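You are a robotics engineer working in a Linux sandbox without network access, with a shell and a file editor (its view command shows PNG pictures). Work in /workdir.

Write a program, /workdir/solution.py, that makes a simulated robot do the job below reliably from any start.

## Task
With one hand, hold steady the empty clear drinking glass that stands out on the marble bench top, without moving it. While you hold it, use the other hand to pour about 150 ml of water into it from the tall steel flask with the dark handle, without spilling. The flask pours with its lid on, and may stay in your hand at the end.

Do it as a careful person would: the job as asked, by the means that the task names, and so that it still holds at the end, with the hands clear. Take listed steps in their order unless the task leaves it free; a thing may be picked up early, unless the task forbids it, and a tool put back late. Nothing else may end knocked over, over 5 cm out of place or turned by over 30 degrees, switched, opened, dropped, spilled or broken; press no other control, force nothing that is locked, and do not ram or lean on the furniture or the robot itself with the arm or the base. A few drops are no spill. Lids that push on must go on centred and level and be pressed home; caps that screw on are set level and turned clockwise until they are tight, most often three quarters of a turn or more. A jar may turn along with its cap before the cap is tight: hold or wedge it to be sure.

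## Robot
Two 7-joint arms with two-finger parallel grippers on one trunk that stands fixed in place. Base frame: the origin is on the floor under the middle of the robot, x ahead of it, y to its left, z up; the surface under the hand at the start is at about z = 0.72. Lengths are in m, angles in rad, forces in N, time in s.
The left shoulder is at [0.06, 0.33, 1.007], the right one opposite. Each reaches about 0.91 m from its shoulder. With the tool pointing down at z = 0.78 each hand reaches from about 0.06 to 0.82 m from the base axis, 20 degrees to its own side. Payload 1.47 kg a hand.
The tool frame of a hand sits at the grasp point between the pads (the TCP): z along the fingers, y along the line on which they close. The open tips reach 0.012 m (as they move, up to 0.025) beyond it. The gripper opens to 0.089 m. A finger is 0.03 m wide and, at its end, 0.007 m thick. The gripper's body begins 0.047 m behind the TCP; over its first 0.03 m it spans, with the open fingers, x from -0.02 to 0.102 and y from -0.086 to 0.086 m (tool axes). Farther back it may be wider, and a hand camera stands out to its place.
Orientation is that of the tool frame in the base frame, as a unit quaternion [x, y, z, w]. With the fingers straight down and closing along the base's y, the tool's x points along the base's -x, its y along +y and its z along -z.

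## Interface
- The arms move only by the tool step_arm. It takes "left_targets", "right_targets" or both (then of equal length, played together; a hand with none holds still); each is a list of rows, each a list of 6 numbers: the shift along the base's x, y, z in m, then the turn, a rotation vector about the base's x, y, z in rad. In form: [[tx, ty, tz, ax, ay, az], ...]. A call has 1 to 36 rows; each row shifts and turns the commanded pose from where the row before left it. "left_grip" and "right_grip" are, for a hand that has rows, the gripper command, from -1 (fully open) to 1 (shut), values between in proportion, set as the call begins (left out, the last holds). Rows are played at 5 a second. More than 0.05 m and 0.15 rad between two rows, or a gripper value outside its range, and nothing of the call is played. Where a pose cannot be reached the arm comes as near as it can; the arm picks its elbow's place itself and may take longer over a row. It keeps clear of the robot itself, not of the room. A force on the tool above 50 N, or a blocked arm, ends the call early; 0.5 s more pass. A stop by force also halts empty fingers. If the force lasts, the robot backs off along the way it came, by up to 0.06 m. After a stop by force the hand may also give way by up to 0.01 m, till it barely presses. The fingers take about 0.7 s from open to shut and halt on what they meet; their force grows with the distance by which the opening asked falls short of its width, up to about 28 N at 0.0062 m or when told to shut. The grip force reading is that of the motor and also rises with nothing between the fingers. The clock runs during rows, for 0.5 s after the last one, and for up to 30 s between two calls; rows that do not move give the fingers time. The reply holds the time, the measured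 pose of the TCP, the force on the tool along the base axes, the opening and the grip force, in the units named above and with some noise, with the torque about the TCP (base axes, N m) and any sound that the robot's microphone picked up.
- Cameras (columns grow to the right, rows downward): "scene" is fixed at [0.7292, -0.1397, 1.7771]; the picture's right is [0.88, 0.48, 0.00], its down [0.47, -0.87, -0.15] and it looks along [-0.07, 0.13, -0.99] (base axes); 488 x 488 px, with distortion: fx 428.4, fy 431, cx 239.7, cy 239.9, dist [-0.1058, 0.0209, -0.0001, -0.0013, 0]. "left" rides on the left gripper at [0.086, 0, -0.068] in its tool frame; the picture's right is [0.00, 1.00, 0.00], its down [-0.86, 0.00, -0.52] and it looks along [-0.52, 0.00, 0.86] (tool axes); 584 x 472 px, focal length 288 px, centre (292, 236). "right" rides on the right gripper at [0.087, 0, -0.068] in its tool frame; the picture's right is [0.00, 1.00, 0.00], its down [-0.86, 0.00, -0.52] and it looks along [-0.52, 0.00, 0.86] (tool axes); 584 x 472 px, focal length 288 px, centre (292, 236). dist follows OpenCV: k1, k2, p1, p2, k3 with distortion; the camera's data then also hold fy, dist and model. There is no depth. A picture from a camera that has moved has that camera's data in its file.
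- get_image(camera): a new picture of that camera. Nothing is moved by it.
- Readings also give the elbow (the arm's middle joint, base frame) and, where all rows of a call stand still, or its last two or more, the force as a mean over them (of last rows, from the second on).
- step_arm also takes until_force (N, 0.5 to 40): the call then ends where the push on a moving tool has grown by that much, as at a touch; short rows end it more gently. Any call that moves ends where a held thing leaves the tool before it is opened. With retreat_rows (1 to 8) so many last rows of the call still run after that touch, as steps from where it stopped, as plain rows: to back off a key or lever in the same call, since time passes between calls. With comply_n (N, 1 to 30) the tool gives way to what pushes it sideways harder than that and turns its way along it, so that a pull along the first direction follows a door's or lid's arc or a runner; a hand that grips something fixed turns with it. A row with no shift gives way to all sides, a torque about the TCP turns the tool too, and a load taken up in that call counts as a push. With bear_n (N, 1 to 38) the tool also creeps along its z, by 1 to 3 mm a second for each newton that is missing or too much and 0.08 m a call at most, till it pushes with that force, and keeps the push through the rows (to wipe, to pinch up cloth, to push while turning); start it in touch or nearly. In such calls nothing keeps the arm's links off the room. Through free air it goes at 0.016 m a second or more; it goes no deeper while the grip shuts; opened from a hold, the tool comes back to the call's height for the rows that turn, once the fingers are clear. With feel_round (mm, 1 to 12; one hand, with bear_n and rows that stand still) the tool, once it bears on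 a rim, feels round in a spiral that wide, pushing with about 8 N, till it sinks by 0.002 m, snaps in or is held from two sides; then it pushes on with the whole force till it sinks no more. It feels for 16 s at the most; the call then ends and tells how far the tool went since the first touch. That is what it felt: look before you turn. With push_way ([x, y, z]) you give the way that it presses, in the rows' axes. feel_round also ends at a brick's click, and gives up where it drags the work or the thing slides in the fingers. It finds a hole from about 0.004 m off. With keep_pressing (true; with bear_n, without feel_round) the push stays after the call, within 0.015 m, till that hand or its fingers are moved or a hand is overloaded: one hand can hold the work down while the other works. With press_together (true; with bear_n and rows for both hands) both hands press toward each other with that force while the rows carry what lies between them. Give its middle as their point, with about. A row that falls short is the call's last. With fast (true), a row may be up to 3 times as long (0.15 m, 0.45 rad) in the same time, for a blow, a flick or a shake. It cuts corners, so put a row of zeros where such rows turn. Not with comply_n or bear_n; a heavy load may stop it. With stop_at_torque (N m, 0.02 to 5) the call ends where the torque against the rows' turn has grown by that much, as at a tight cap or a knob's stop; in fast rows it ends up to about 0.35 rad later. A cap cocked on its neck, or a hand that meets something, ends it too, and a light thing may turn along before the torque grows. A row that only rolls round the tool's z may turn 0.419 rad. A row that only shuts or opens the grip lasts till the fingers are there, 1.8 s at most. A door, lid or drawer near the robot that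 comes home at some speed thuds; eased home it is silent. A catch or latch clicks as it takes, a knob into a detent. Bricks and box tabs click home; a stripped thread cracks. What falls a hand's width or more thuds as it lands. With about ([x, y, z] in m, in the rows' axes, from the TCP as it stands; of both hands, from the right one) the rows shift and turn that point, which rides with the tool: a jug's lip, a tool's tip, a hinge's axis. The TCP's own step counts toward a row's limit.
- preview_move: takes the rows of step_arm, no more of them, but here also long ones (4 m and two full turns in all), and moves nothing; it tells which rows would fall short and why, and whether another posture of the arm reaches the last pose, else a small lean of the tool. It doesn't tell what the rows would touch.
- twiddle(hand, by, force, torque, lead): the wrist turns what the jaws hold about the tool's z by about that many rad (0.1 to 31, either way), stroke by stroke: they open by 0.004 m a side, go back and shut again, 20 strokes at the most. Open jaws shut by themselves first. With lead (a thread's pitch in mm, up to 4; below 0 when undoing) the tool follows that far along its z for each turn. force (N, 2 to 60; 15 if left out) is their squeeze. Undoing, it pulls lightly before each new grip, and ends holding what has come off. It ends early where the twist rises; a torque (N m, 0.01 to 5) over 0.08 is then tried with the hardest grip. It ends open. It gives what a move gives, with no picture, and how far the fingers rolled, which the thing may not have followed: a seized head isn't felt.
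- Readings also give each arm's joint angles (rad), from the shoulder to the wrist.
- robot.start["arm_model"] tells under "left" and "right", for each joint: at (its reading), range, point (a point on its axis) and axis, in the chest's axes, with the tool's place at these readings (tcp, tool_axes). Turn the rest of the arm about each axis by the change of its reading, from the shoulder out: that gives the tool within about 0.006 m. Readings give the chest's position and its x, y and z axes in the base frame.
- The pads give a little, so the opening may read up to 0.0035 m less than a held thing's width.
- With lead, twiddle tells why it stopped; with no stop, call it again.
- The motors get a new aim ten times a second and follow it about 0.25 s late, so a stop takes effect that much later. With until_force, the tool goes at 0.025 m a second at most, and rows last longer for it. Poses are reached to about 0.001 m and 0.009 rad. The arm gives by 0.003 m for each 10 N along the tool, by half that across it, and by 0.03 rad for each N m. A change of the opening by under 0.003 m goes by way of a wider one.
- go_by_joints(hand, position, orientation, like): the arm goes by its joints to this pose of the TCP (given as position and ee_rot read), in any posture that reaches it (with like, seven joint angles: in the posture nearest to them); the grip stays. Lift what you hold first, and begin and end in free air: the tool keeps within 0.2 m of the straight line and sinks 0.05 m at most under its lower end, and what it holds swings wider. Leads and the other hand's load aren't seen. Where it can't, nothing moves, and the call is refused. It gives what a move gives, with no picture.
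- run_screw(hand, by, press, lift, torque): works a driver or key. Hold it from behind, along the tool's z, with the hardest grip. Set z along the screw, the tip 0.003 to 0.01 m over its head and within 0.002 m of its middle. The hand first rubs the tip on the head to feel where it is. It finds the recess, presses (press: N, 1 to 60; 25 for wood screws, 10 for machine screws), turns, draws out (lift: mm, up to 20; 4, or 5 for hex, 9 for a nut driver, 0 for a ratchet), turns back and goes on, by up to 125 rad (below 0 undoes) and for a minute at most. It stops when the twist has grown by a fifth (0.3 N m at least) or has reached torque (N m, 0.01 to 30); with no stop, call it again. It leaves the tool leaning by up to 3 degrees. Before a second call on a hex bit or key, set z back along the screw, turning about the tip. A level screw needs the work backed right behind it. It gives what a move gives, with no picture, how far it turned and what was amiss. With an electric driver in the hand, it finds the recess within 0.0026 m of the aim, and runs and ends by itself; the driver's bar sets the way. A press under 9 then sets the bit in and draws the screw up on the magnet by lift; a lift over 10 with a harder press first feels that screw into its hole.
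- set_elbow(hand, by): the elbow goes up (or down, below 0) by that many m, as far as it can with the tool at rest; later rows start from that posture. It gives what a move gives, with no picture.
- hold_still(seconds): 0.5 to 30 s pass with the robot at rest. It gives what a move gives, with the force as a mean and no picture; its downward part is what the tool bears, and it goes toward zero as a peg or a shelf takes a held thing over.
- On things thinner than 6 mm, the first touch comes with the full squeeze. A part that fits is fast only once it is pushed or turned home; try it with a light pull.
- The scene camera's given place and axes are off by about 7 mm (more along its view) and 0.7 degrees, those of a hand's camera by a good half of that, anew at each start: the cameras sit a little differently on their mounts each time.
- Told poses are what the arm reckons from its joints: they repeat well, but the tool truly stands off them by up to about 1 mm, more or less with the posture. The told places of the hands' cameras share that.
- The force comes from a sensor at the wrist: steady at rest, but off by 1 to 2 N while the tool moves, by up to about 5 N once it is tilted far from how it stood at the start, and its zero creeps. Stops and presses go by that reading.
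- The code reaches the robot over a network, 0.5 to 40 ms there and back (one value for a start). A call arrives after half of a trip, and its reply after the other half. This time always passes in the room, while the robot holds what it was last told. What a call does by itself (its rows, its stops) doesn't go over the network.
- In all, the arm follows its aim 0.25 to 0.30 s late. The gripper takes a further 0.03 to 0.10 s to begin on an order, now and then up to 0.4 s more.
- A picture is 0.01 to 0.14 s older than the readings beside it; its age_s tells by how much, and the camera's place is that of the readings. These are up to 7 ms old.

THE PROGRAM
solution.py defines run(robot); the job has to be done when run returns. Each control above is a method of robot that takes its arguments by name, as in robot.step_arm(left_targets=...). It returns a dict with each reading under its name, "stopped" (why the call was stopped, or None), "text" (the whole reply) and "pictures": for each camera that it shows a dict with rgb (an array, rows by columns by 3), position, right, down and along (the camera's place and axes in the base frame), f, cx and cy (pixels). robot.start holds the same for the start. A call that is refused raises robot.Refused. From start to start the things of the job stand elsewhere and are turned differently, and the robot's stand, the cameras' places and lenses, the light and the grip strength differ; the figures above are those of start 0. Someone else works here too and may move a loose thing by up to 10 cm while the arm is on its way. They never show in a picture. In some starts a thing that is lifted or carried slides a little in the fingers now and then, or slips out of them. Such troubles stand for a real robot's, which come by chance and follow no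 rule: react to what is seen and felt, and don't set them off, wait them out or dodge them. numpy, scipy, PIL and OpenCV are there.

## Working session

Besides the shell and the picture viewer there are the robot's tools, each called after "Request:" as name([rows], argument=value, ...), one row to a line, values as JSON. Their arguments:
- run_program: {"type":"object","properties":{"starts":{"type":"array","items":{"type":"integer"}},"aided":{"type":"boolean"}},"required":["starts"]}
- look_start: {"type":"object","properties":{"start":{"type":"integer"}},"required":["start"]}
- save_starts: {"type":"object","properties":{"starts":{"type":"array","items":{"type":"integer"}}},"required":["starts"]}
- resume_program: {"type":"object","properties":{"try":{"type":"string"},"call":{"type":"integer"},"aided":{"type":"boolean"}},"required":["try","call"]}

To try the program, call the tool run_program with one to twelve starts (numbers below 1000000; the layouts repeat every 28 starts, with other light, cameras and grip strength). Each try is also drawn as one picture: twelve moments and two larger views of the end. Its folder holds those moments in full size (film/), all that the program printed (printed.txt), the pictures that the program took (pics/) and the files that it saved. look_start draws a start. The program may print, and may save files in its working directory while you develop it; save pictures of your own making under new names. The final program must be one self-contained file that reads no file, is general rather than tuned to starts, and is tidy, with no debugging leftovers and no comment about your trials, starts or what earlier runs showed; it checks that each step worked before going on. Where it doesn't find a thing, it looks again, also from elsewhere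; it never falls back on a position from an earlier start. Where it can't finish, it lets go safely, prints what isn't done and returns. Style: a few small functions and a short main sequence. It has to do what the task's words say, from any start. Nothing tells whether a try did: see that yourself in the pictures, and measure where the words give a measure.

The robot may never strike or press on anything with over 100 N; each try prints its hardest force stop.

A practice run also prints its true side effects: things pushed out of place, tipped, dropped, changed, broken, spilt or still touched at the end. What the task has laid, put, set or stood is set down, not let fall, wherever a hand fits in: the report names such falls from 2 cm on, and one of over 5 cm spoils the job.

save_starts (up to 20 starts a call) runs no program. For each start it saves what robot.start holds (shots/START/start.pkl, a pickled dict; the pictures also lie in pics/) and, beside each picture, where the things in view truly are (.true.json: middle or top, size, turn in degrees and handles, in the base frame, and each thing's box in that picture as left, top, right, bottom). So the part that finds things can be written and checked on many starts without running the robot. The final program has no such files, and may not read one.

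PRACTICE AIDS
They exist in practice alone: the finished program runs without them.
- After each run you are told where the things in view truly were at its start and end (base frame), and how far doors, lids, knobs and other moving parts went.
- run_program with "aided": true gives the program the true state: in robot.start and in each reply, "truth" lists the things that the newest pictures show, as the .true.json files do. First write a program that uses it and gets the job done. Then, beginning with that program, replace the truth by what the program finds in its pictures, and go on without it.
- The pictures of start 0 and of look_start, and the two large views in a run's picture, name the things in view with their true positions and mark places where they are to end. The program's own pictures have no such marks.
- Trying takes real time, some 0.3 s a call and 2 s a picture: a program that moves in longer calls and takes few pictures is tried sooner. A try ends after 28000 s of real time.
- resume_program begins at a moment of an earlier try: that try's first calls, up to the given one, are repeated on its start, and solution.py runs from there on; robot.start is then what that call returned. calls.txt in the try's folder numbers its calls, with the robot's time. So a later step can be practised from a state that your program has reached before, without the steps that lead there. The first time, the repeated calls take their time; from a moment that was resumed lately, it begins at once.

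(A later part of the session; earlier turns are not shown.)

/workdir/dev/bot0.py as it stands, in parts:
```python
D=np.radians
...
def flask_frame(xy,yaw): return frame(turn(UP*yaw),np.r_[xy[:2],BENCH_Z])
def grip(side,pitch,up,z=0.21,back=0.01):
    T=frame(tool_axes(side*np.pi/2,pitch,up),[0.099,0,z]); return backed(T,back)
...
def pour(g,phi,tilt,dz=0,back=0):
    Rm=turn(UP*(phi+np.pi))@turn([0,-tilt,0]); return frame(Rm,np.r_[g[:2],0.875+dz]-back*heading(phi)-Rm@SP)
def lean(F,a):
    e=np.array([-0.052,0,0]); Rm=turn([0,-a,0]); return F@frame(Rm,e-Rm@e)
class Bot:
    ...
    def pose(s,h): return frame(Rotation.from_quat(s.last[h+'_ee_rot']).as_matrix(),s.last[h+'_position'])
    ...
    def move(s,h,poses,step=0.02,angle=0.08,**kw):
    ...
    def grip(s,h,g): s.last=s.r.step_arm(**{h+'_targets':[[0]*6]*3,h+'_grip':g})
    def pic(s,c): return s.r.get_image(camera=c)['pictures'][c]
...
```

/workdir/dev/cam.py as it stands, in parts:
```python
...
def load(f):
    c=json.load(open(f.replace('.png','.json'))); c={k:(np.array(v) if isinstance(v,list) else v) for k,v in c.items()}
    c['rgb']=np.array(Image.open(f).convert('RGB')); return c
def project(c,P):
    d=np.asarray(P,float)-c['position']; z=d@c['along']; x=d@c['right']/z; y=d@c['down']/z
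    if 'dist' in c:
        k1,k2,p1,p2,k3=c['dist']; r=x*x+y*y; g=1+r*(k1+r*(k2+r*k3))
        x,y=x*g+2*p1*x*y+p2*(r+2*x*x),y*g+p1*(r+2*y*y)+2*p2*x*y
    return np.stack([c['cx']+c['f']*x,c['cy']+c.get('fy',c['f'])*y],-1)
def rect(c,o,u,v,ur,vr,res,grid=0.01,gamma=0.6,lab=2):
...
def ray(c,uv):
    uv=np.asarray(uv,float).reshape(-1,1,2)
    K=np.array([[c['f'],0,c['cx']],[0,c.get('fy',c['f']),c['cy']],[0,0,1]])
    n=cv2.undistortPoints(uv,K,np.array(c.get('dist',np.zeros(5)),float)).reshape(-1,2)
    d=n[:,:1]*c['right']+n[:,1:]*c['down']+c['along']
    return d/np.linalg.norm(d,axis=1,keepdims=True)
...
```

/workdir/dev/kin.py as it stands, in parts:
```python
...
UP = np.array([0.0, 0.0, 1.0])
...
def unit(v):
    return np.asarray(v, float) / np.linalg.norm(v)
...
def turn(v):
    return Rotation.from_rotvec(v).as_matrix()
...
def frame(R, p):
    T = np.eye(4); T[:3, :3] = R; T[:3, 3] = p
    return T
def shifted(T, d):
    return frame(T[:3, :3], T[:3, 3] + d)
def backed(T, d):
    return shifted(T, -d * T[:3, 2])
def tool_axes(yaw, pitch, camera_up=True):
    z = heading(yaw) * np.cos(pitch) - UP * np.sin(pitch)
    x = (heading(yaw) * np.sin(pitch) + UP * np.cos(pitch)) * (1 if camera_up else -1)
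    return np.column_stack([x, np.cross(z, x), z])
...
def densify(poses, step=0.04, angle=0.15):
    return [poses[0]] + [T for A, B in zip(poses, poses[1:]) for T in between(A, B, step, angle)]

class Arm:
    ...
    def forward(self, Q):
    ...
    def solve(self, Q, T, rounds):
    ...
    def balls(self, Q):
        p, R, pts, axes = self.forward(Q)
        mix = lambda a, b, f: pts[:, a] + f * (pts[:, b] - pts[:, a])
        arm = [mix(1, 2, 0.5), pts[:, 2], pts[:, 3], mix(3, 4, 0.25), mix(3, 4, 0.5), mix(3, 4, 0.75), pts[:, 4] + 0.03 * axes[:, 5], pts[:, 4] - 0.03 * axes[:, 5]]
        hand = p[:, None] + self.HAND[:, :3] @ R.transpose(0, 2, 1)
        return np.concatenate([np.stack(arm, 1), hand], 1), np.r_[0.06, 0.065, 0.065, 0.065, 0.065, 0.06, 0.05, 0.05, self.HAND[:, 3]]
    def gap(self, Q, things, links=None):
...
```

Request:
resume_program(try="runs/006_start0", call=64, aided=true)

```text
start 0: the program ran to its end; ended at 114 s after 45 calls; force stops 0; side effects: flask tipped; glass is still touched; flask is still touched; picture: runs/007_start0/film.png
truly, at the start (base frame, m): drinking glass middle [0.855, 0.081, 0.79], turned -90.0 degrees; steel flask middle [0.749, -0.169, 0.866], turned -107.0 degrees; flask lid middle [0.754, -0.154, 1.012], turned -107.0 degrees
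truly, at the end (base frame, m): drinking glass middle [0.855, 0.081, 0.79], turned -90.0 degrees; steel flask middle [0.871, -0.089, 0.923], turned -87.0 degrees; white tray middle [0.866, 0.088, 0.729], turned -90.0 degrees; flask lid middle [0.858, 0.055, 0.948], turned -87.0 degrees
, -0.03] w 0.01 27.9 | [[0.871, -0.079, 0.947], -91.0, 83, [0.839, 1.055]] glass [('centre', [0.855, 0.081, 0.79]), ('tilt', 0)]
85 t 89.8 p [0.8543, -0.024, 1.0412] F [-0.47, -0.41, -13.19] M [0.49, -0.14, 0.11] w 0.01 27.7 | [[0.87, -0.077, 0.95], -89.0, 83, [0.843, 1.056]] glass [('centre', [0.855, 0.081, 0.79]), ('tilt', 0)]
85 t 91.3 p [0.8543, -0.024, 1.0412] F [-0.41, -0.36, -13.09] M [0.48, -0.16, 0.08] w 0.01 28.0 | [[0.87, -0.077, 0.95], -89.0, 83, [0.843, 1.056]] glass [('centre', [0.855, 0.081, 0.79]), ('tilt', 0)]
85 t 92.9 p [0.8543, -0.024, 1.0412] F [-0.16, -0.23, -13.14] M [0.48, -0.17, 0.04] w 0.01 27.4 | [[0.87, -0.077, 0.95], -89.0, 83, [0.843, 1.056]] glass [('centre', [0.855, 0.081, 0.79]), ('tilt', 0)]
85 t 94.4 p [0.8543, -0.024, 1.0413] F [-0.13, 0.1, -13.1] M [0.47, -0.17, 0.03] w 0.01 28.0 | [[0.87, -0.077, 0.95], -89.0, 83, [0.844, 1.056]] glass [('centre', [0.855, 0.081, 0.79]), ('tilt', 0)]
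86 t 96.9 p [0.8544, -0.0213, 1.0421] F [-0.43, 0.05, -12.82] M [0.46, -0.2, 0.0] w 0.01 27.9 | [[0.87, -0.077, 0.952], -88.0, 85, [0.85, 1.055]] glass [('centre', [0.855, 0.081, 0.79]), ('tilt', 0)]
86 t 98.5 p [0.8543, -0.0213, 1.0421] F [-0.32, 0.09, -12.84] M [0.44, -0.22, 0.0] w 0.01 27.7 | [[0.87, -0.077, 0.953], -89.0, 85, [0.85, 1.055]] glass [('centre', [0.855, 0.081, 0.79]), ('tilt', 0)]
86 t 100.0 p [0.8543, -0.0213, 1.0422] F [-0.29, 0.09, -12.63] M [0.43, -0.22, 0.01] w 0.01 27.8 | [[0.87, -0.077, 0.953], -89.0, 85, [0.85, 1.055]] glass [('centre', [0.855, 0.081, 0.79]), ('tilt', 0)]
86 t 101.6 p [0.8543, -0.0214, 1.0422] F [-0.2, 0.12, -12.52] M [0.43, -0.2, -0.01] w 0.01 27.8 | [[0.87, -0.077, 0.953], -89.0, 85, [0.85, 1.055]] glass [('centre', [0.855, 0.081, 0.79]), ('tilt', 0)]
[{'name': 'drinking glass', 'centre': [0.855, 0.081, 0.79], 'size': [0.071, 0.071, 0.132], 'yaw': -90.0, 'tilt': 0, 'foot_top_z': [0.724, 0.856]}]
75 t 106.5 p [0.8565, -0.0518, 1.0215] F [-0.45, -0.08, -12.01] M [0.26, -0.14, 0.04] w 0.01 27.8 | [[0.871, -0.089, 0.923], -87.0, 74, [0.795, 1.05]] glass [('centre', [0.855, 0.081, 0.79]), ('tilt', 0)]
75 t 110.1 p [0.8565, -0.0518, 1.0215] F [-0.5, -0.2, -11.91] M [0.27, -0.11, 0.04] w 0.01 27.6 | [[0.871, -0.089, 0.923], -87.0, 74, [0.795, 1.05]] glass [('centre', [0.855, 0.081, 0.79]), ('tilt', 0)]
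75 t 113.6 p [0.8565, -0.0517, 1.0215] F [-0.54, -0.06, -11.98] M [0.27, -0.13, 0.05] w 0.01 28.3 | [[0.871, -0.089, 0.923], -87.0, 74, [0.795, 1.05]] glass [('centre', [0.855, 0.081, 0.79]), ('tilt', 0)]
```

```bash
cd /workdir/runs/007_start0; cut -c1-150 printed.txt; python3 - <<'E'
import glob
from PIL import Image,ImageDraw
import numpy as np
fs=sorted(glob.glob('pics/*left.png'))[-19:]; fs=['../006_start0/pics/063_left.png']+fs
M=Image.new('RGB',(190*10,472*2))
for k,f in enumerate(fs):
    i=Image.open(f).rotate(180).crop((203,0,393,472)); ImageDraw.Draw(i).text((2,2),f[-12:],fill='red'); M.paste(i,(190*(k%10),472*(k//10)))
M.save('/workdir/dev/m.png')
E
```

```text
83 t 75.9 p [0.8548, -0.0296, 1.0378] F [-0.1, 0.37, -13.51] M [0.52, -0.09, -0.01] w 0.01 27.5 | [[0.87, -0.08, 0.945], -87.0, 82, [0.836, 1.055]] gl
83 t 77.4 p [0.8548, -0.0296, 1.0379] F [-0.22, 0.11, -13.4] M [0.52, -0.12, 0.04] w 0.01 28.3 | [[0.87, -0.08, 0.945], -87.0, 82, [0.836, 1.055]] gla
83 t 79.0 p [0.8548, -0.0296, 1.0379] F [-0.3, -0.1, -13.42] M [0.51, -0.09, 0.05] w 0.01 28.2 | [[0.87, -0.08, 0.945], -87.0, 82, [0.836, 1.055]] gla
83 t 80.5 p [0.8548, -0.0296, 1.0379] F [-0.35, -0.15, -13.27] M [0.52, -0.09, 0.07] w 0.01 28.0 | [[0.87, -0.08, 0.945], -87.0, 82, [0.836, 1.055]] g
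84 t 82.8 p [0.8542, -0.0273, 1.0384] F [-0.41, 0.51, -13.34] M [0.5, -0.1, -0.05] w 0.01 27.5 | [[0.871, -0.079, 0.947], -91.0, 83, [0.838, 1.055]] g
84 t 84.4 p [0.8542, -0.0273, 1.0384] F [-0.52, 0.39, -12.92] M [0.49, -0.06, -0.03] w 0.01 27.8 | [[0.871, -0.079, 0.947], -91.0, 83, [0.839, 1.055]]
84 t 85.9 p [0.8542, -0.0273, 1.0384] F [-0.48, 0.28, -12.88] M [0.49, -0.05, 0.01] w 0.01 27.9 | [[0.871, -0.079, 0.947], -91.0, 83, [0.839, 1.055]] 
84 t 87.5 p [0.8542, -0.0273, 1.0384] F [-0.41, 0.23, -12.75] M [0.49, -0.06, -0.03] w 0.01 27.9 | [[0.871, -0.079, 0.947], -91.0, 83, [0.839, 1.055]]
85 t 89.8 p [0.8543, -0.024, 1.0412] F [-0.47, -0.41, -13.19] M [0.49, -0.14, 0.11] w 0.01 27.7 | [[0.87, -0.077, 0.95], -89.0, 83, [0.843, 1.056]] gl
85 t 91.3 p [0.8543, -0.024, 1.0412] F [-0.41, -0.36, -13.09] M [0.48, -0.16, 0.08] w 0.01 28.0 | [[0.87, -0.077, 0.95], -89.0, 83, [0.843, 1.056]] gl
85 t 92.9 p [0.8543, -0.024, 1.0412] F [-0.16, -0.23, -13.14] M [0.48, -0.17, 0.04] w 0.01 27.4 | [[0.87, -0.077, 0.95], -89.0, 83, [0.843, 1.056]] gl
85 t 94.4 p [0.8543, -0.024, 1.0413] F [-0.13, 0.1, -13.1] M [0.47, -0.17, 0.03] w 0.01 28.0 | [[0.87, -0.077, 0.95], -89.0, 83, [0.844, 1.056]] glass
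86 t 96.9 p [0.8544, -0.0213, 1.0421] F [-0.43, 0.05, -12.82] M [0.46, -0.2, 0.0] w 0.01 27.9 | [[0.87, -0.077, 0.952], -88.0, 85, [0.85, 1.055]] glas
86 t 98.5 p [0.8543, -0.0213, 1.0421] F [-0.32, 0.09, -12.84] M [0.44, -0.22, 0.0] w 0.01 27.7 | [[0.87, -0.077, 0.953], -89.0, 85, [0.85, 1.055]] gla
86 t 100.0 p [0.8543, -0.0213, 1.0422] F [-0.29, 0.09, -12.63] M [0.43, -0.22, 0.01] w 0.01 27.8 | [[0.87, -0.077, 0.953], -89.0, 85, [0.85, 1.055]] g
86 t 101.6 p [0.8543, -0.0214, 1.0422] F [-0.2, 0.12, -12.52] M [0.43, -0.2, -0.01] w 0.01 27.8 | [[0.87, -0.077, 0.953], -89.0, 85, [0.85, 1.055]] gl
[{'name': 'drinking glass', 'centre': [0.855, 0.081, 0.79], 'size': [0.071, 0.071, 0.132], 'yaw': -90.0, 'tilt': 0, 'foot_top_z': [0.724, 0.856]}]
75 t 106.5 p [0.8565, -0.0518, 1.0215] F [-0.45, -0.08, -12.01] M [0.26, -0.14, 0.04] w 0.01 27.8 | [[0.871, -0.089, 0.923], -87.0, 74, [0.795, 1.05]]
75 t 110.1 p [0.8565, -0.0518, 1.0215] F [-0.5, -0.2, -11.91] M [0.27, -0.11, 0.04] w 0.01 27.6 | [[0.871, -0.089, 0.923], -87.0, 74, [0.795, 1.05]] g
75 t 113.6 p [0.8565, -0.0517, 1.0215] F [-0.54, -0.06, -11.98] M [0.27, -0.13, 0.05] w 0.01 28.3 | [[0.871, -0.089, 0.923], -87.0, 74, [0.795, 1.05]]
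```

View /workdir/dev/m.png

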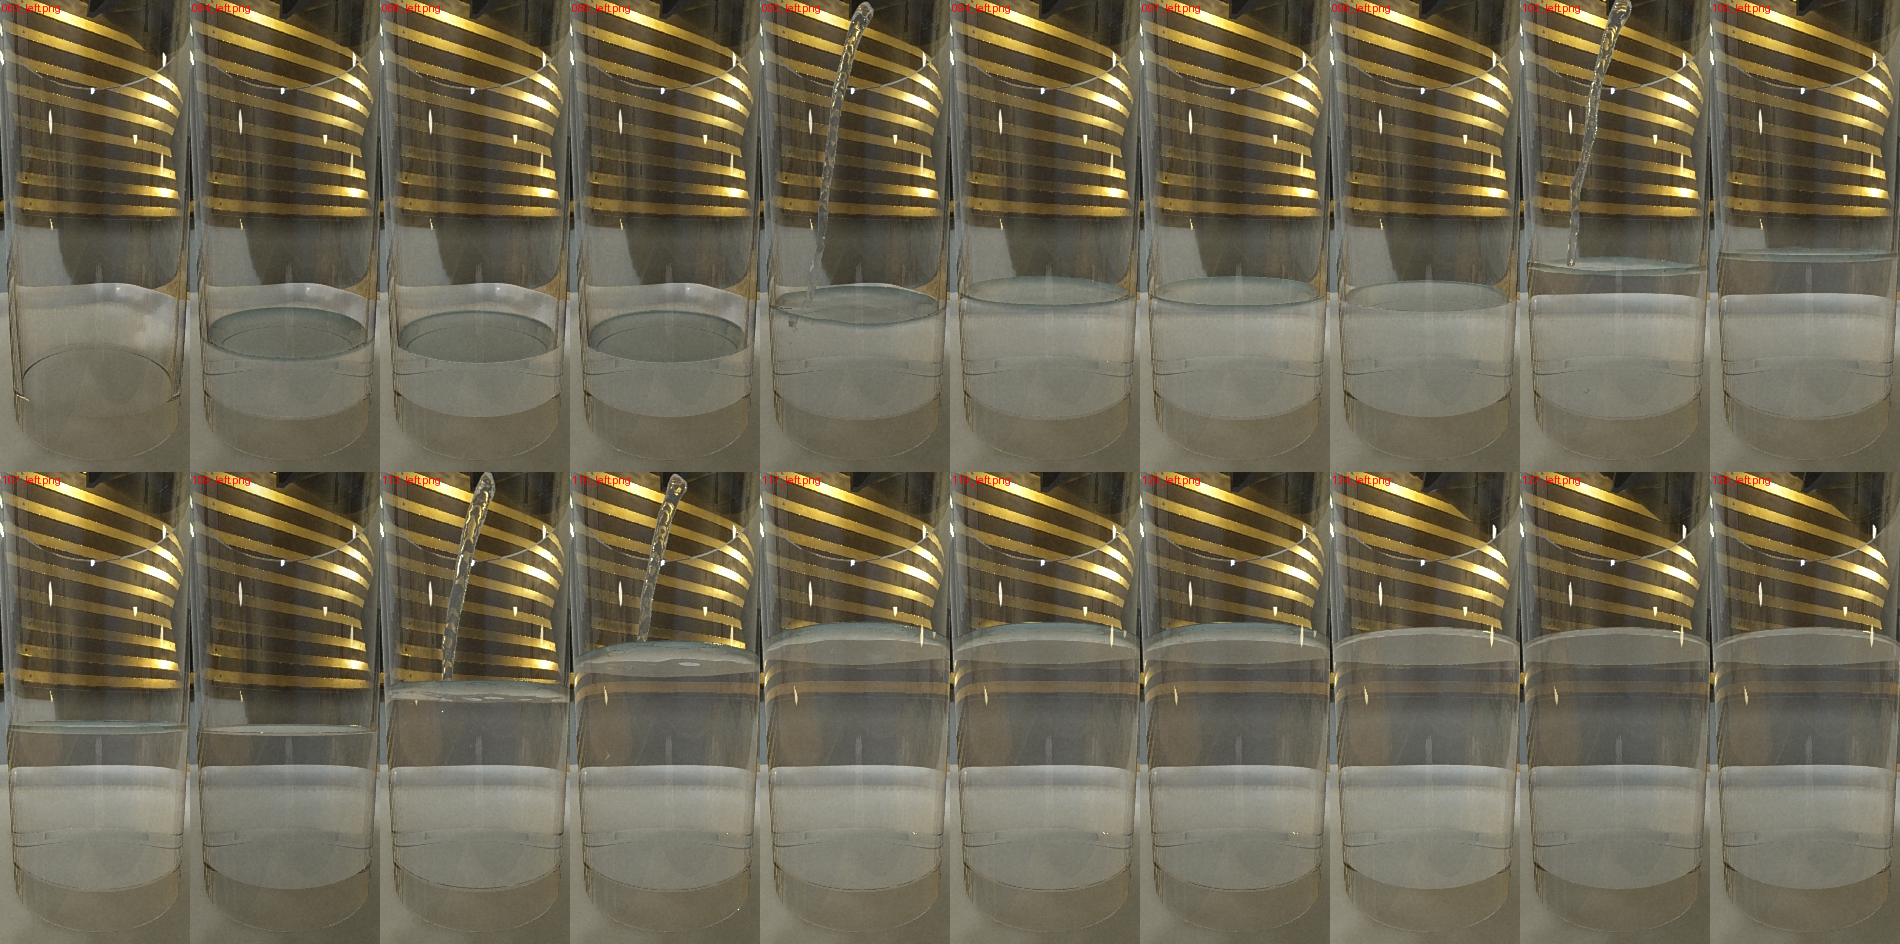

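```bash
cd /workdir/dev; cat > c1.py <<'E'
from cam import *
from kin import *
import pickle
np.set_printoptions(precision=4,suppress=True,linewidth=200)
ims=[]
for s in range(8):
    st=pickle.load(open(f'../shots/{s}/start.pkl','rb'))
    for h in('left','right'):
        c=st['pictures'][h]; R=Rotation.from_quat(st[h+'_ee_rot']).as_matrix()
        print(s,h,R.T@(c['position']-st[h+'_position']),R.T@c['along'],R.T@c['right'],c['f'],c['cx'],c['cy'],c['rgb'].shape,st[h+'_width'],c.get('dist'))
        im=(255*(c['rgb'][260:]/255.)**0.6).astype(np.uint8)
        for x in(150,292,434): cv2.line(im,(x,0),(x,300),(0,255,0))
        cv2.line(im,(0,30),(600,30),(0,255,0)); ims.append(im)
Image.fromarray(np.vstack([np.hstack(ims[3*k:3*k+3]) for k in range(4)])).save('m.png')
E
python3 c1.py
```

```text
0 left [ 0.0865 -0.0013 -0.0682] [-0.5165  0.0004  0.8563] [0.0013 1.     0.0003] 287.9 292.0 236.0 (472, 584, 3) 0.0888 None
0 right [ 0.088   0.0009 -0.0681] [-0.5172 -0.0002  0.8558] [-0.0005  1.      0.    ] 287.9 292.0 236.0 (472, 584, 3) 0.0888 None
1 left [ 0.0858 -0.0003 -0.068 ] [-0.5171  0.0009  0.856 ] [0.0019 1.     0.0001] 287.9 292.0 236.0 (472, 584, 3) 0.0888 None
1 right [ 0.0876 -0.0006 -0.068 ] [-0.5169  0.0012  0.8561] [ 0.0007  1.     -0.001 ] 287.9 292.0 236.0 (472, 584, 3) 0.0888 None
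2 left [ 0.0864 -0.0013 -0.0682] [-0.5165  0.0001  0.8563] [-0.0002  1.     -0.0002] 287.9 292.0 236.0 (472, 584, 3) 0.0888 None
2 right [ 0.0881  0.0004 -0.0678] [-0.5172  0.0006  0.8559] [ 0.0003  1.     -0.0005] 287.9 292.0 236.0 (472, 584, 3) 0.0888 None
3 left [ 0.086   0.001  -0.0681] [-0.5168  0.0009  0.8561] [0.0014 1.     0.    ] 287.9 292.0 236.0 (472, 584, 3) 0.0888 None
3 right [ 0.0861 -0.0014 -0.0678] [-0.5175  0.0009  0.8557] [ 0.0011  1.     -0.0003] 287.9 292.0 236.0 (472, 584, 3) 0.0888 None
4 left [ 0.0866 -0.0013 -0.068 ] [-0.5172 -0.0012  0.8559] [-0.0019  1.      0.0003] 287.9 292.0 236.0 (472, 584, 3) 0.0888 None
4 right [ 0.0878  0.0007 -0.0679] [-0.5181 -0.0001  0.8553] [-0.0007  1.     -0.0002] 287.9 292.0 236.0 (472, 584, 3) 0.0888 None
5 left [ 0.0854 -0.0005 -0.0679] [-0.5172 -0.0014  0.8559] [-0.0018  1.      0.0005] 287.9 292.0 236.0 (472, 584, 3) 0.0889 None
5 right [ 0.088  -0.0007 -0.0681] [-0.5172 -0.0015  0.8559] [-0.0012  1.      0.001 ] 287.9 292.0 236.0 (472, 584, 3) 0.0889 None
6 left [ 0.0863  0.0014 -0.0681] [-0.5169 -0.0006  0.856 ] [0.0003 1.     0.0009] 287.9 292.0 236.0 (472, 584, 3) 0.0889 None
6 right [ 0.0856 -0.0009 -0.068 ] [-0.5174 -0.0001  0.8558] [0.0008 1.     0.0005] 287.9 292.0 236.0 (472, 584, 3) 0.0889 None
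7 left [ 0.0878 -0.0003 -0.0681] [-0.5167  0.0018  0.8562] [ 0.0017  1.     -0.0011] 287.9 292.0 236.0 (472, 584, 3) 0.0888 None
7 right [ 0.0855  0.0016 -0.0682] [-0.5162  0.0007  0.8565] [ 0.0009  1.     -0.0002] 287.9 292.0 236.0 (472, 584, 3) 0.0888 None
```

View /workdir/dev/m.png

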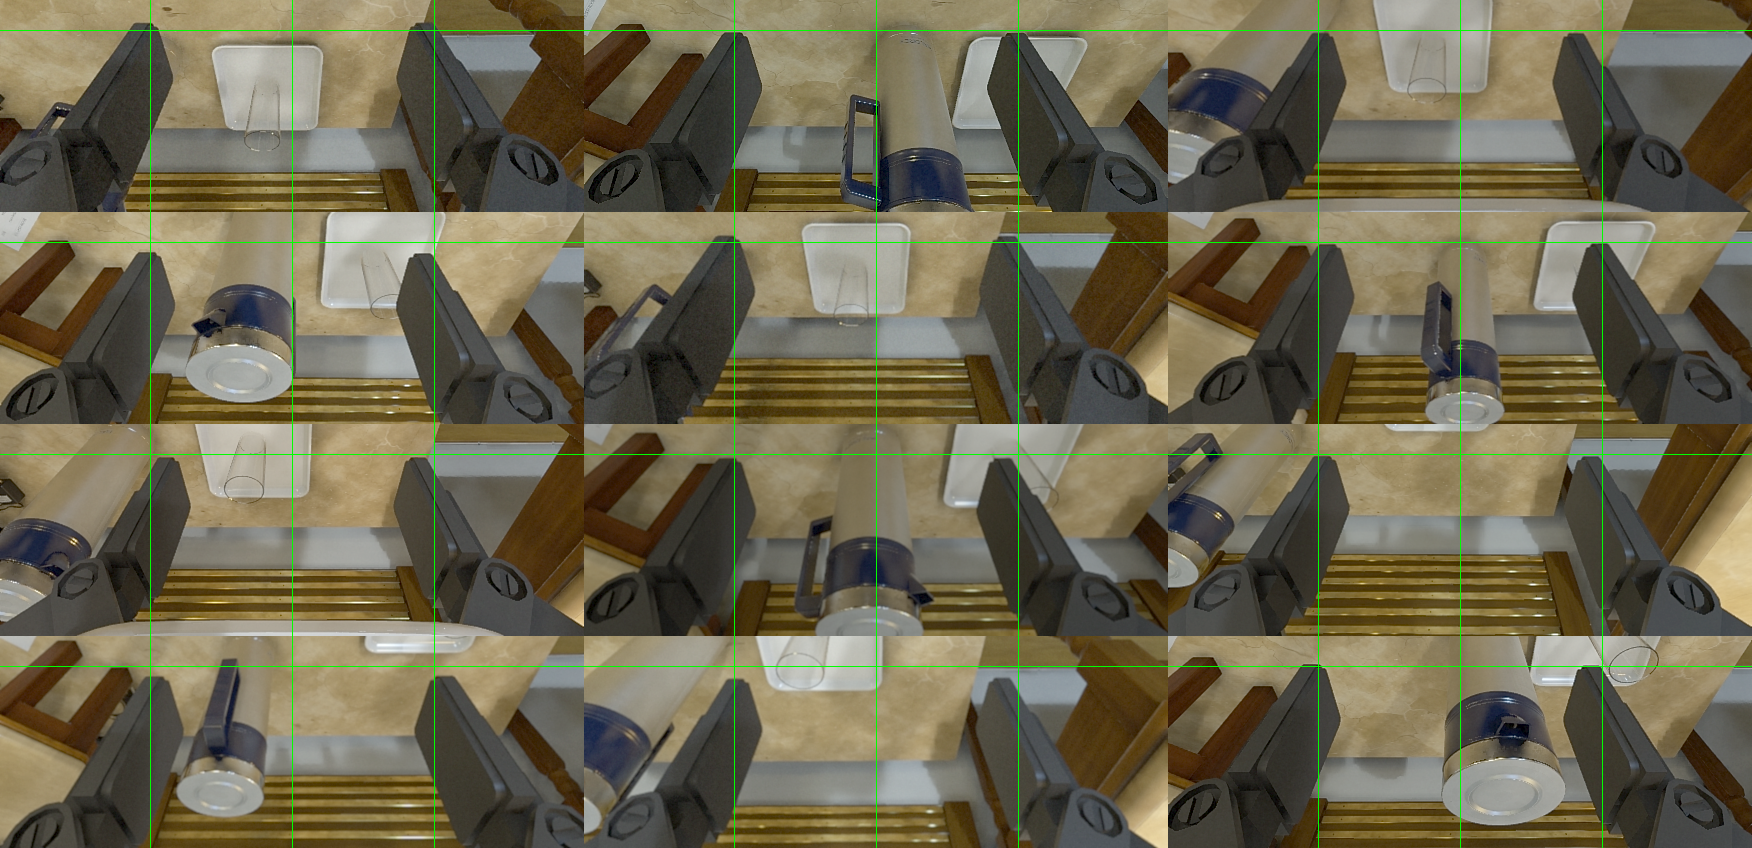

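```bash
cd /workdir/dev; cat > s3.py <<'E'
from s1 import *
np.set_printoptions(precision=3)
q0=np.array(st['right_joint angles'])
for q1 in ([1.049,0.792,-0.413,2.345,1.039,-1.296,0.105],[1.972,1.864,-1.475,2.613,-0.288,-0.389,2.128]):
    Q=np.linspace(q0,q1,21); p=R.forward(Q)[0]; d=unit(p[-1]-p[0]); t=((p-p[0])@d).clip(0,np.linalg.norm(p[-1]-p[0]))
    print(np.linalg.norm(p-p[0]-t[:,None]*d,axis=1).max(), min(p[0,2],p[-1,2])-p[:,2].min())
    cl,rl=L.balls(np.array([st['left_joint angles']])); print(R.gap(Q,np.c_[cl[0],rl]))
E
python3 s3.py; head -3 ../runs/006_start0/calls.txt
```

```text
0.23427432868409293 0.00150477997013021
[0.182 0.15  0.125 0.101 0.063 0.034 0.022 0.03  0.048 0.072 0.067 0.067 0.072 0.078 0.091 0.11  0.103 0.098 0.091 0.087 0.069]
0.13434134404223572 0.12024700233383312
[ 0.182  0.165  0.154  0.121  0.088  0.066  0.058  0.059  0.063  0.06   0.033  0.007 -0.016 -0.035 -0.049 -0.06  -0.065 -0.065 -0.065 -0.062 -0.052]
1 5.9 s go_by_joints
2 9.0 s go_by_joints
3 9.0 s get_image
```

```bash
cd /workdir/dev; cat kin.py bot0.py > b0.py; cat > s4.py <<'E'
from b0 import *
import pickle
st=pickle.load(open('../shots/0/start.pkl','rb')); R=Arm(st,'right'); L=Arm(st,'left')
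F=flask_frame([.754,-.154],D(-107)); g=np.array([.855,.081]); G=grip(1,0,True); phi=D(95)
path=[backed(F@G,0.15),F@G,lean(F,D(25))@G,shifted(lean(F,D(25))@G,[0,0,0.03]),pour(g,phi,D(45),0.10,0.12)@G,pour(g,phi,D(60),0.03,0.02)@G]
Q=np.array([[1.972,1.864,-1.475,2.613,-0.288,-0.389,2.128]])
for T in densify(path): Q=R.solve(Q,T,4)[0]
print(Q,'actual [ 0.841  1.822 -2.129  1.281 -0.41  -0.553  1.449]')
Q=np.array([[ 0.841,1.822,-2.129,1.281,-0.41,-0.553,1.449]])
for T in densify([path[-1],pour(g,phi,D(70),0,0.01)@G,pour(g,phi,D(82),0,0.01)@G]): Q=R.solve(Q,T,4)[0]
print(Q,'actual [0.888, 1.691, -2.11, 1.079, -0.775, -0.436, 1.339]')
from cam import *
c=load('../runs/006_start0/pics/075_scene.png'); im=cv2.resize(c['rgb'],None,fx=2,fy=2,interpolation=cv2.INTER_CUBIC)
for A,q in((R,[0.888, 1.691, -2.11, 1.079, -0.775, -0.436, 1.339]),(L,[0.143, 1.187, 0.072, 1.155, -0.74, -0.29, -2.616])):
    C,r=A.balls(np.array([q]))
    for p,rr in zip(C[0],r):
        u=project(c,p)*2; cv2.circle(im,tuple(u.astype(int)),int(2*rr*c['f']/((p-c['position'])@c['along'])),(255,0,0),1)
c2=load('../runs/003_start0/pics/011_right.png')
c2=load('../runs/003_start0/pics/016_left.png'); im2=cv2.resize(c2['rgb'],None,fx=4,fy=4,interpolation=cv2.INTER_CUBIC)
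C,r=R.balls(np.array([[-0.698, 0.782, 0.36, 1.587, 1.456, 1.581, -2.318]]))
for p,rr in zip(C[0],r):
    u=project(c2,p)*4; cv2.circle(im2,tuple(u.astype(int)),int(4*rr*c2['f']/((p-c2['position'])@c2['along'])),(255,0,0),1)
Image.fromarray(np.hstack([im,im2[:976,-800:]])).save('m.png')
c=load('../shots/17/pics/000_scene.png'); d=ray(c,[153*488/483,77])[0]; print('pole',c['position']+d*(0.74-c['position'][2])/d[2])
E
python3 s4.py
```

```text
[[ 0.821  1.847 -2.194  1.27  -0.434 -0.566  1.537]] actual [ 0.841  1.822 -2.129  1.281 -0.41  -0.553  1.449]
[[ 0.893  1.682 -2.096  1.069 -0.802 -0.424  1.346]] actual [0.888, 1.691, -2.11, 1.079, -0.775, -0.436, 1.339]Traceback (most recent call last):
  File "/workdir/dev/s4.py", line 22, in <module>
    u=project(c2,p)*4; cv2.circle(im2,tuple(u.astype(int)),int(4*rr*c2['f']/((p-c2['position'])@c2['along'])),(255,0,0),1)
                       ~~~~~~~~~~^^^^^^^^^^^^^^^^^^^^^^^^^^^^^^^^^^^^^^^^^^^^^^^^^^^^^^^^^^^^^^^^^^^^^^^^^^^^^^^^^^^^^^^^^
cv2.error: OpenCV(4.12.0) /io/opencv/modules/imgproc/src/drawing.cpp:1912: error: (-215:Assertion failed) radius >= 0 && thickness <= MAX_THICKNESS && 0 <= shift && shift <= XY_SHIFT in function 'circle'
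```

View /workdir/dev/m.png

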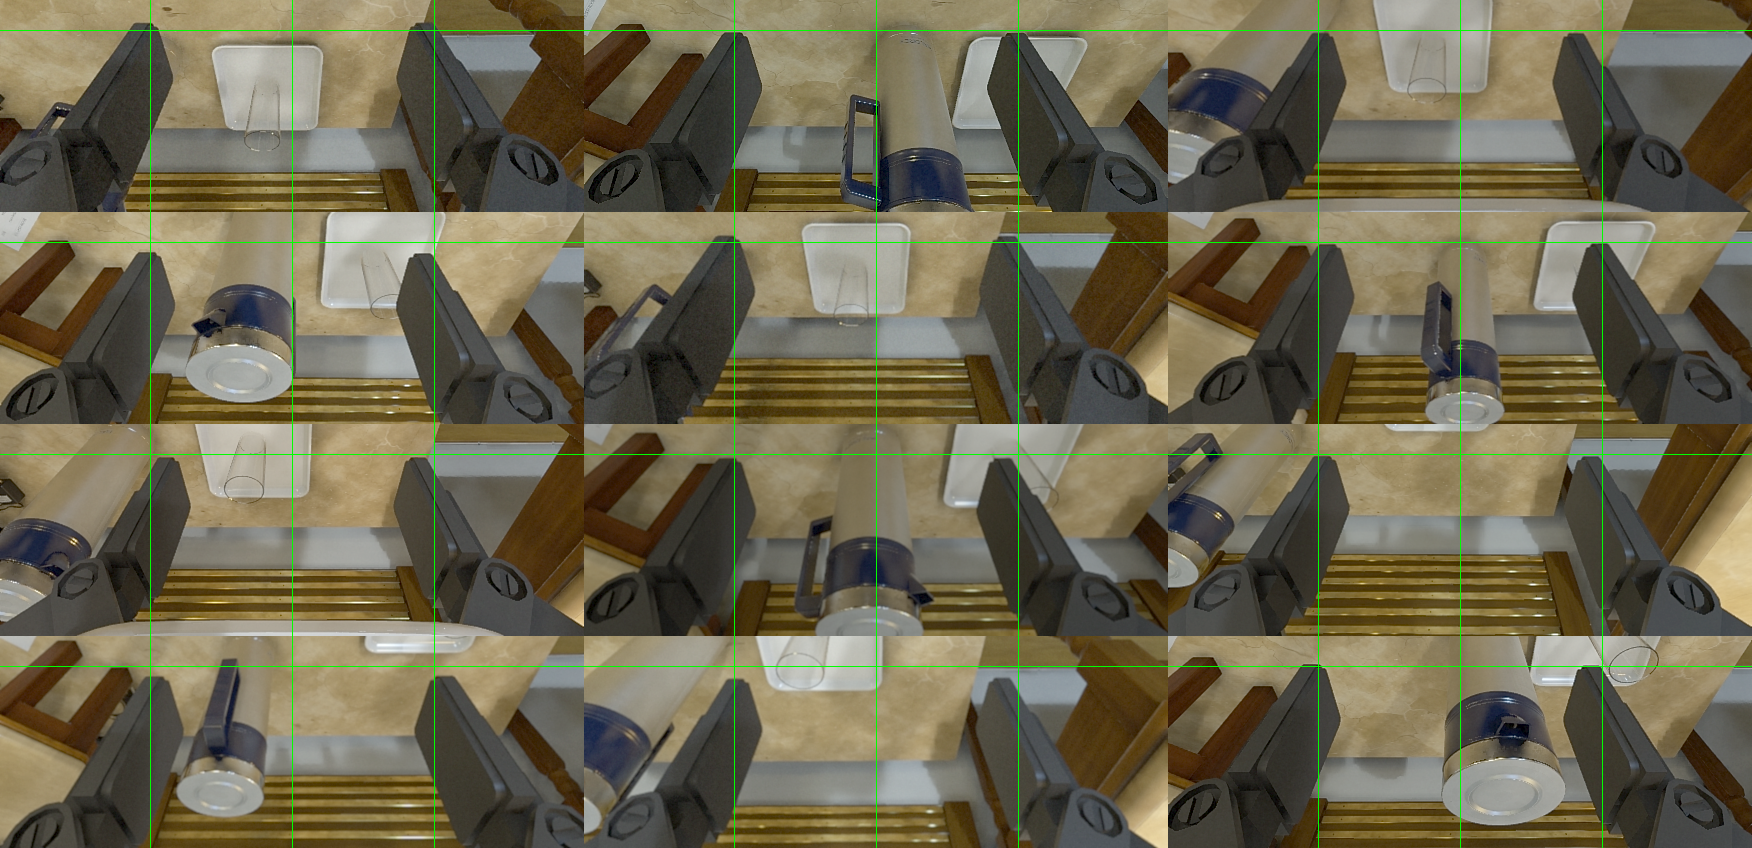

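```bash
cd /workdir/dev; sed -i "s/int(4\*rr\*c2\['f'\]\/((p-c2\['position'\])@c2\['along'\]))/max(0,int(4*rr*c2['f']\/((p-c2['position'])@c2['along'])))/" s4.py; sed -i "s/Image.fromarray(np.hstack(\[im,im2\[:976,-800:\]\]))/Image.fromarray(np.hstack([im[:700,100:800],im2[250:950,-700:]]))/" s4.py; python3 s4.py | tail -1
```

```text
pole [-0.117  0.006  0.74 ]
```

View /workdir/dev/m.png

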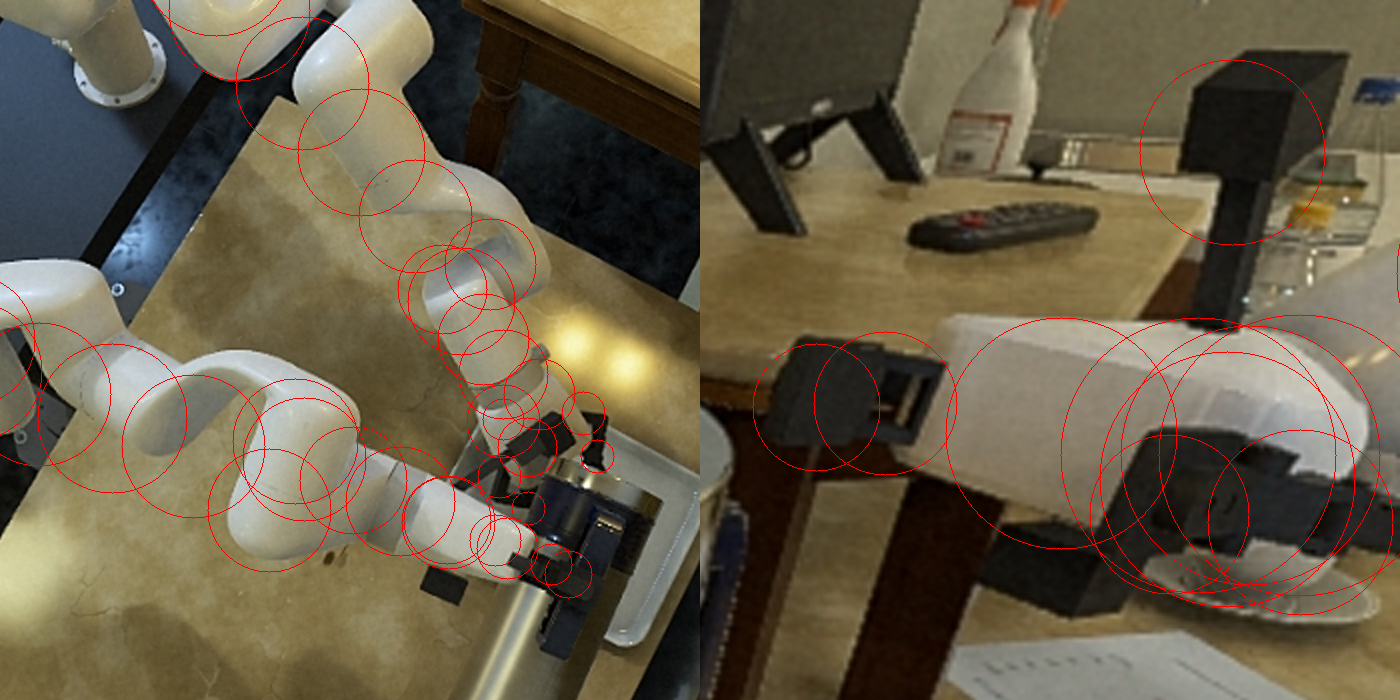

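```bash
cd /workdir/dev; cat > e6.py <<'E'
import json
def run(robot):
    b=Bot(robot)
    def go(h,T):
        b.last=robot.go_by_joints(hand=h,position=T[:3,3].tolist(),orientation=Rotation.from_matrix(T[:3,:3]).as_quat().tolist())
    TL=frame(b.pose('left')[:3,:3],[0.40,0.17,1.05]); go('left',TL)
    R=tool_axes(D(90),D(-31)); 
    go('right',frame(R,np.array([0.40,-0.2,1.15])-R@[0.086,0,-0.068]))
    out={}
    b.pic('right'); out['a']=b.pose('left').tolist()
    b.move('left',[frame(turn(UP*D(-90))@TL[:3,:3],TL[:3,3])])
    b.pic('right'); out['b']=b.pose('left').tolist()
    b.grip('left',0.775); robot.hold_still(seconds=1)
    b.pic('right'); print(json.dumps(out))
E
cat kin.py bot0.py e6.py > ../solution.py
```

```text
(no output)
```

Request:
run_program(starts=[0])

```text
start 0: the program crashed; ended at 2 s after 2 calls; force stops 0; side effects: none; picture: runs/008_start0/film.png
truly, at the start (base frame, m): drinking glass middle [0.855, 0.081, 0.79], turned -90.0 degrees; steel flask middle [0.749, -0.169, 0.866], turned -107.0 degrees; flask lid middle [0.754, -0.154, 1.012], turned -107.0 degrees
truly, at the end (base frame, m): drinking glass middle [0.855, 0.081, 0.79], turned -90.0 degrees; steel flask middle [0.749, -0.169, 0.866], turned -107.0 degrees; flask lid middle [0.754, -0.154, 1.012], turned -107.0 degrees
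Traceback (most recent call last):
  File "solution.py", line 163, in run
    go('right',frame(R,np.array([0.40,-0.2,1.15])-R@[0.086,0,-0.068]))
    ~~^^^^^^^^^^^^^^^^^^^^^^^^^^^^^^^^^^^^^^^^^^^^^^^^^^^^^^^^^^^^^^^^
  File "solution.py", line 160, in go
    b.last=robot.go_by_joints(hand=h,position=T[:3,3].tolist(),orientation=Rotation.from_matrix(T[:3,:3]).as_quat().tolist())
           ~~~~~~~~~~~~~~~~~~^^^^^^^^^^^^^^^^^^^^^^^^^^^^^^^^^^^^^^^^^^^^^^^^^^^^^^^^^^^^^^^^^^^^^^^^^^^^^^^^^^^^^^^^^^^^^^^^
Refused: it found no way there; nothing moved
```

```bash
cd /workdir/dev; cat > e6.py <<'E'
import json
def run(robot):
    b=Bot(robot)
    TL=frame(b.pose('left')[:3,:3],[0.42,0.10,1.0]); b.move('left',[TL],step=0.04)
    R=turn(UP*D(90))@b.pose('right')[:3,:3]; R=turn([D(45),0,0])@R
    b.move('right',[frame(R,np.array([0.42,-0.25,1.15])-R@[0.086,0,-0.068])],step=0.04)
    out={}
    b.pic('right'); out['a']=b.pose('left').tolist()
    b.move('left',[frame(turn(UP*D(-90))@TL[:3,:3],TL[:3,3])])
    b.pic('right'); out['b']=b.pose('left').tolist()
    b.grip('left',0.775); robot.hold_still(seconds=1)
    b.pic('right'); json.dump(out,open('poses.json','w'))
E
cat kin.py bot0.py e6.py > ../solution.py
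```

```text
(no output)
```

Request:
run_program(starts=[0], aided=true)

```text
start 0: the program ran to its end; ended at 14 s after 8 calls; force stops 0; side effects: none; picture: runs/009_start0/film.png
truly, at the start (base frame, m): drinking glass middle [0.855, 0.081, 0.79], turned -90.0 degrees; steel flask middle [0.749, -0.169, 0.866], turned -107.0 degrees; flask lid middle [0.754, -0.154, 1.012], turned -107.0 degrees
truly, at the end (base frame, m): drinking glass middle [0.855, 0.081, 0.79], turned -90.0 degrees; steel flask middle [0.749, -0.169, 0.866], turned -107.0 degrees; flask lid middle [0.754, -0.154, 1.012], turned -107.0 degrees
miss 0.004343639257652436 0.0668619539093985 clock: 6.3
left_position: [0.4203, 0.1007, 0.9999]
left_ee_rot: [0.0, 1.0, 0.0, 0.0]
left_wrist_force: [0.5, -0.3, 0.3]
left_moment: [0.05, 0.07, 0.01]
left_width: 0.0888
left_grip_force: 0.1
left_joint angles: [1.236, -0.201, -0.621, 2.119, -0.126, 1.19, -2.471]
left_elbow: [0.0828, 0.356, 1.3029]
right_position: [0.4197, -0.1443, 1.1598]
right_ee_rot: [-0.633, 0.678, 0.266, 0.262]
right_wrist_force: [0.3, -0.5, -1.5]
right_moment: [0.17, 0.14, 0.09]
right_width: 0.0888
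right_grip_force: 0.0
right_joint angles: [3.06, -1.972, 0.028, 2.0, -1.477, 2.4, -3.058]
right_elbow: [0.3492, -0.3551, 0.9408]
right hand out of reach, approached as far as the arm can: row 22 (row 22: joint 1, 7 at its end (1 is at the shoulder); short by 0.004 m and 0.07 rad)
right joints allow a turn about the tool's z of: [6.109, 0.0]
chest position: [0.0, -0.0002, 1.007]
chest axes: [[1.0, 0.0001, 0.0], [-0.0001, 1.0, 0.0], [0.0, 0.0, 1.0]]
miss 0.000655743852430147 0.050121157460076546 clock: 11.1
left_position: [0.4197, 0.0997, 0.9995]
left_ee_rot: [0.69, 0.724, -0.001, 0.0]
left_wrist_force: [-0.2, 0.2, 0.5]
left_moment: [-0.03, -0.03, 0.01]
left_width: 0.0888
left_grip_force: 0.0
left_joint angles: [2.939, -1.892, -0.595, 1.967, -1.546, 2.578, -3.058]
left_elbow: [0.352, 0.36, 0.956]
right_position: [0.419, -0.1444, 1.16]
right_ee_rot: [-0.633, 0.679, 0.265, 0.263]
right_wrist_force: [-0.5, -0.7, -0.9]
right_moment: [0.14, 0.06, 0.02]
right_width: 0.0888
right_grip_force: 0.0
right_joint angles: [3.058, -1.972, 0.026, 2.0, -1.475, 2.398, -3.056]
right_elbow: [0.349, -0.356, 0.941]
left joints allow a turn about the tool's z of: [0.0, -6.109]
chest position: [0.0, -0.0002, 1.007]
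chest axes: [[1.0, -0.0001, 0.0], [0.0001, 1.0, 0.0], [0.0, 0.0, 1.0]]
```

```bash
cd /workdir/dev; ls ../runs/009_start0 ../runs/009_start0/pics; cat ../runs/009_start0/printed.txt | head -5; cat > g1.py <<'E'
from cam import *
import glob
d='../runs/009_start0/'
P=json.load(open(glob.glob(d+'**/poses.json',recursive=True)[0])); fs=sorted(glob.glob(d+'pics/*right.png'))[1:]
ims=[]
for f,k,ax in zip(fs,'abb',(0,1,1)):
    T=np.array(P[k]); ims.append(rect(load(f),T[:3,3],T[:3,ax],-T[:3,2],(-.13,.14),(-.04,.22),0.0005,gamma=0.6))
Image.fromarray(np.hstack(ims)).save('m.png')
E
python3 g1.py
```

```text
../runs/009_start0:
calls.txt
film
film.png
pics
poses.json
printed.txt
solution.py

../runs/009_start0/pics:
000_left.json
000_left.png
000_right.json
000_right.png
000_scene.json
000_scene.png
004_right.json
004_right.png
006_right.json
006_right.png
010_right.json
010_right.png
miss 0.004343639257652436 0.0668619539093985 clock: 6.3
left_position: [0.4203, 0.1007, 0.9999]
left_ee_rot: [0.0, 1.0, 0.0, 0.0]
left_wrist_force: [0.5, -0.3, 0.3]
left_moment: [0.05, 0.07, 0.01]
```

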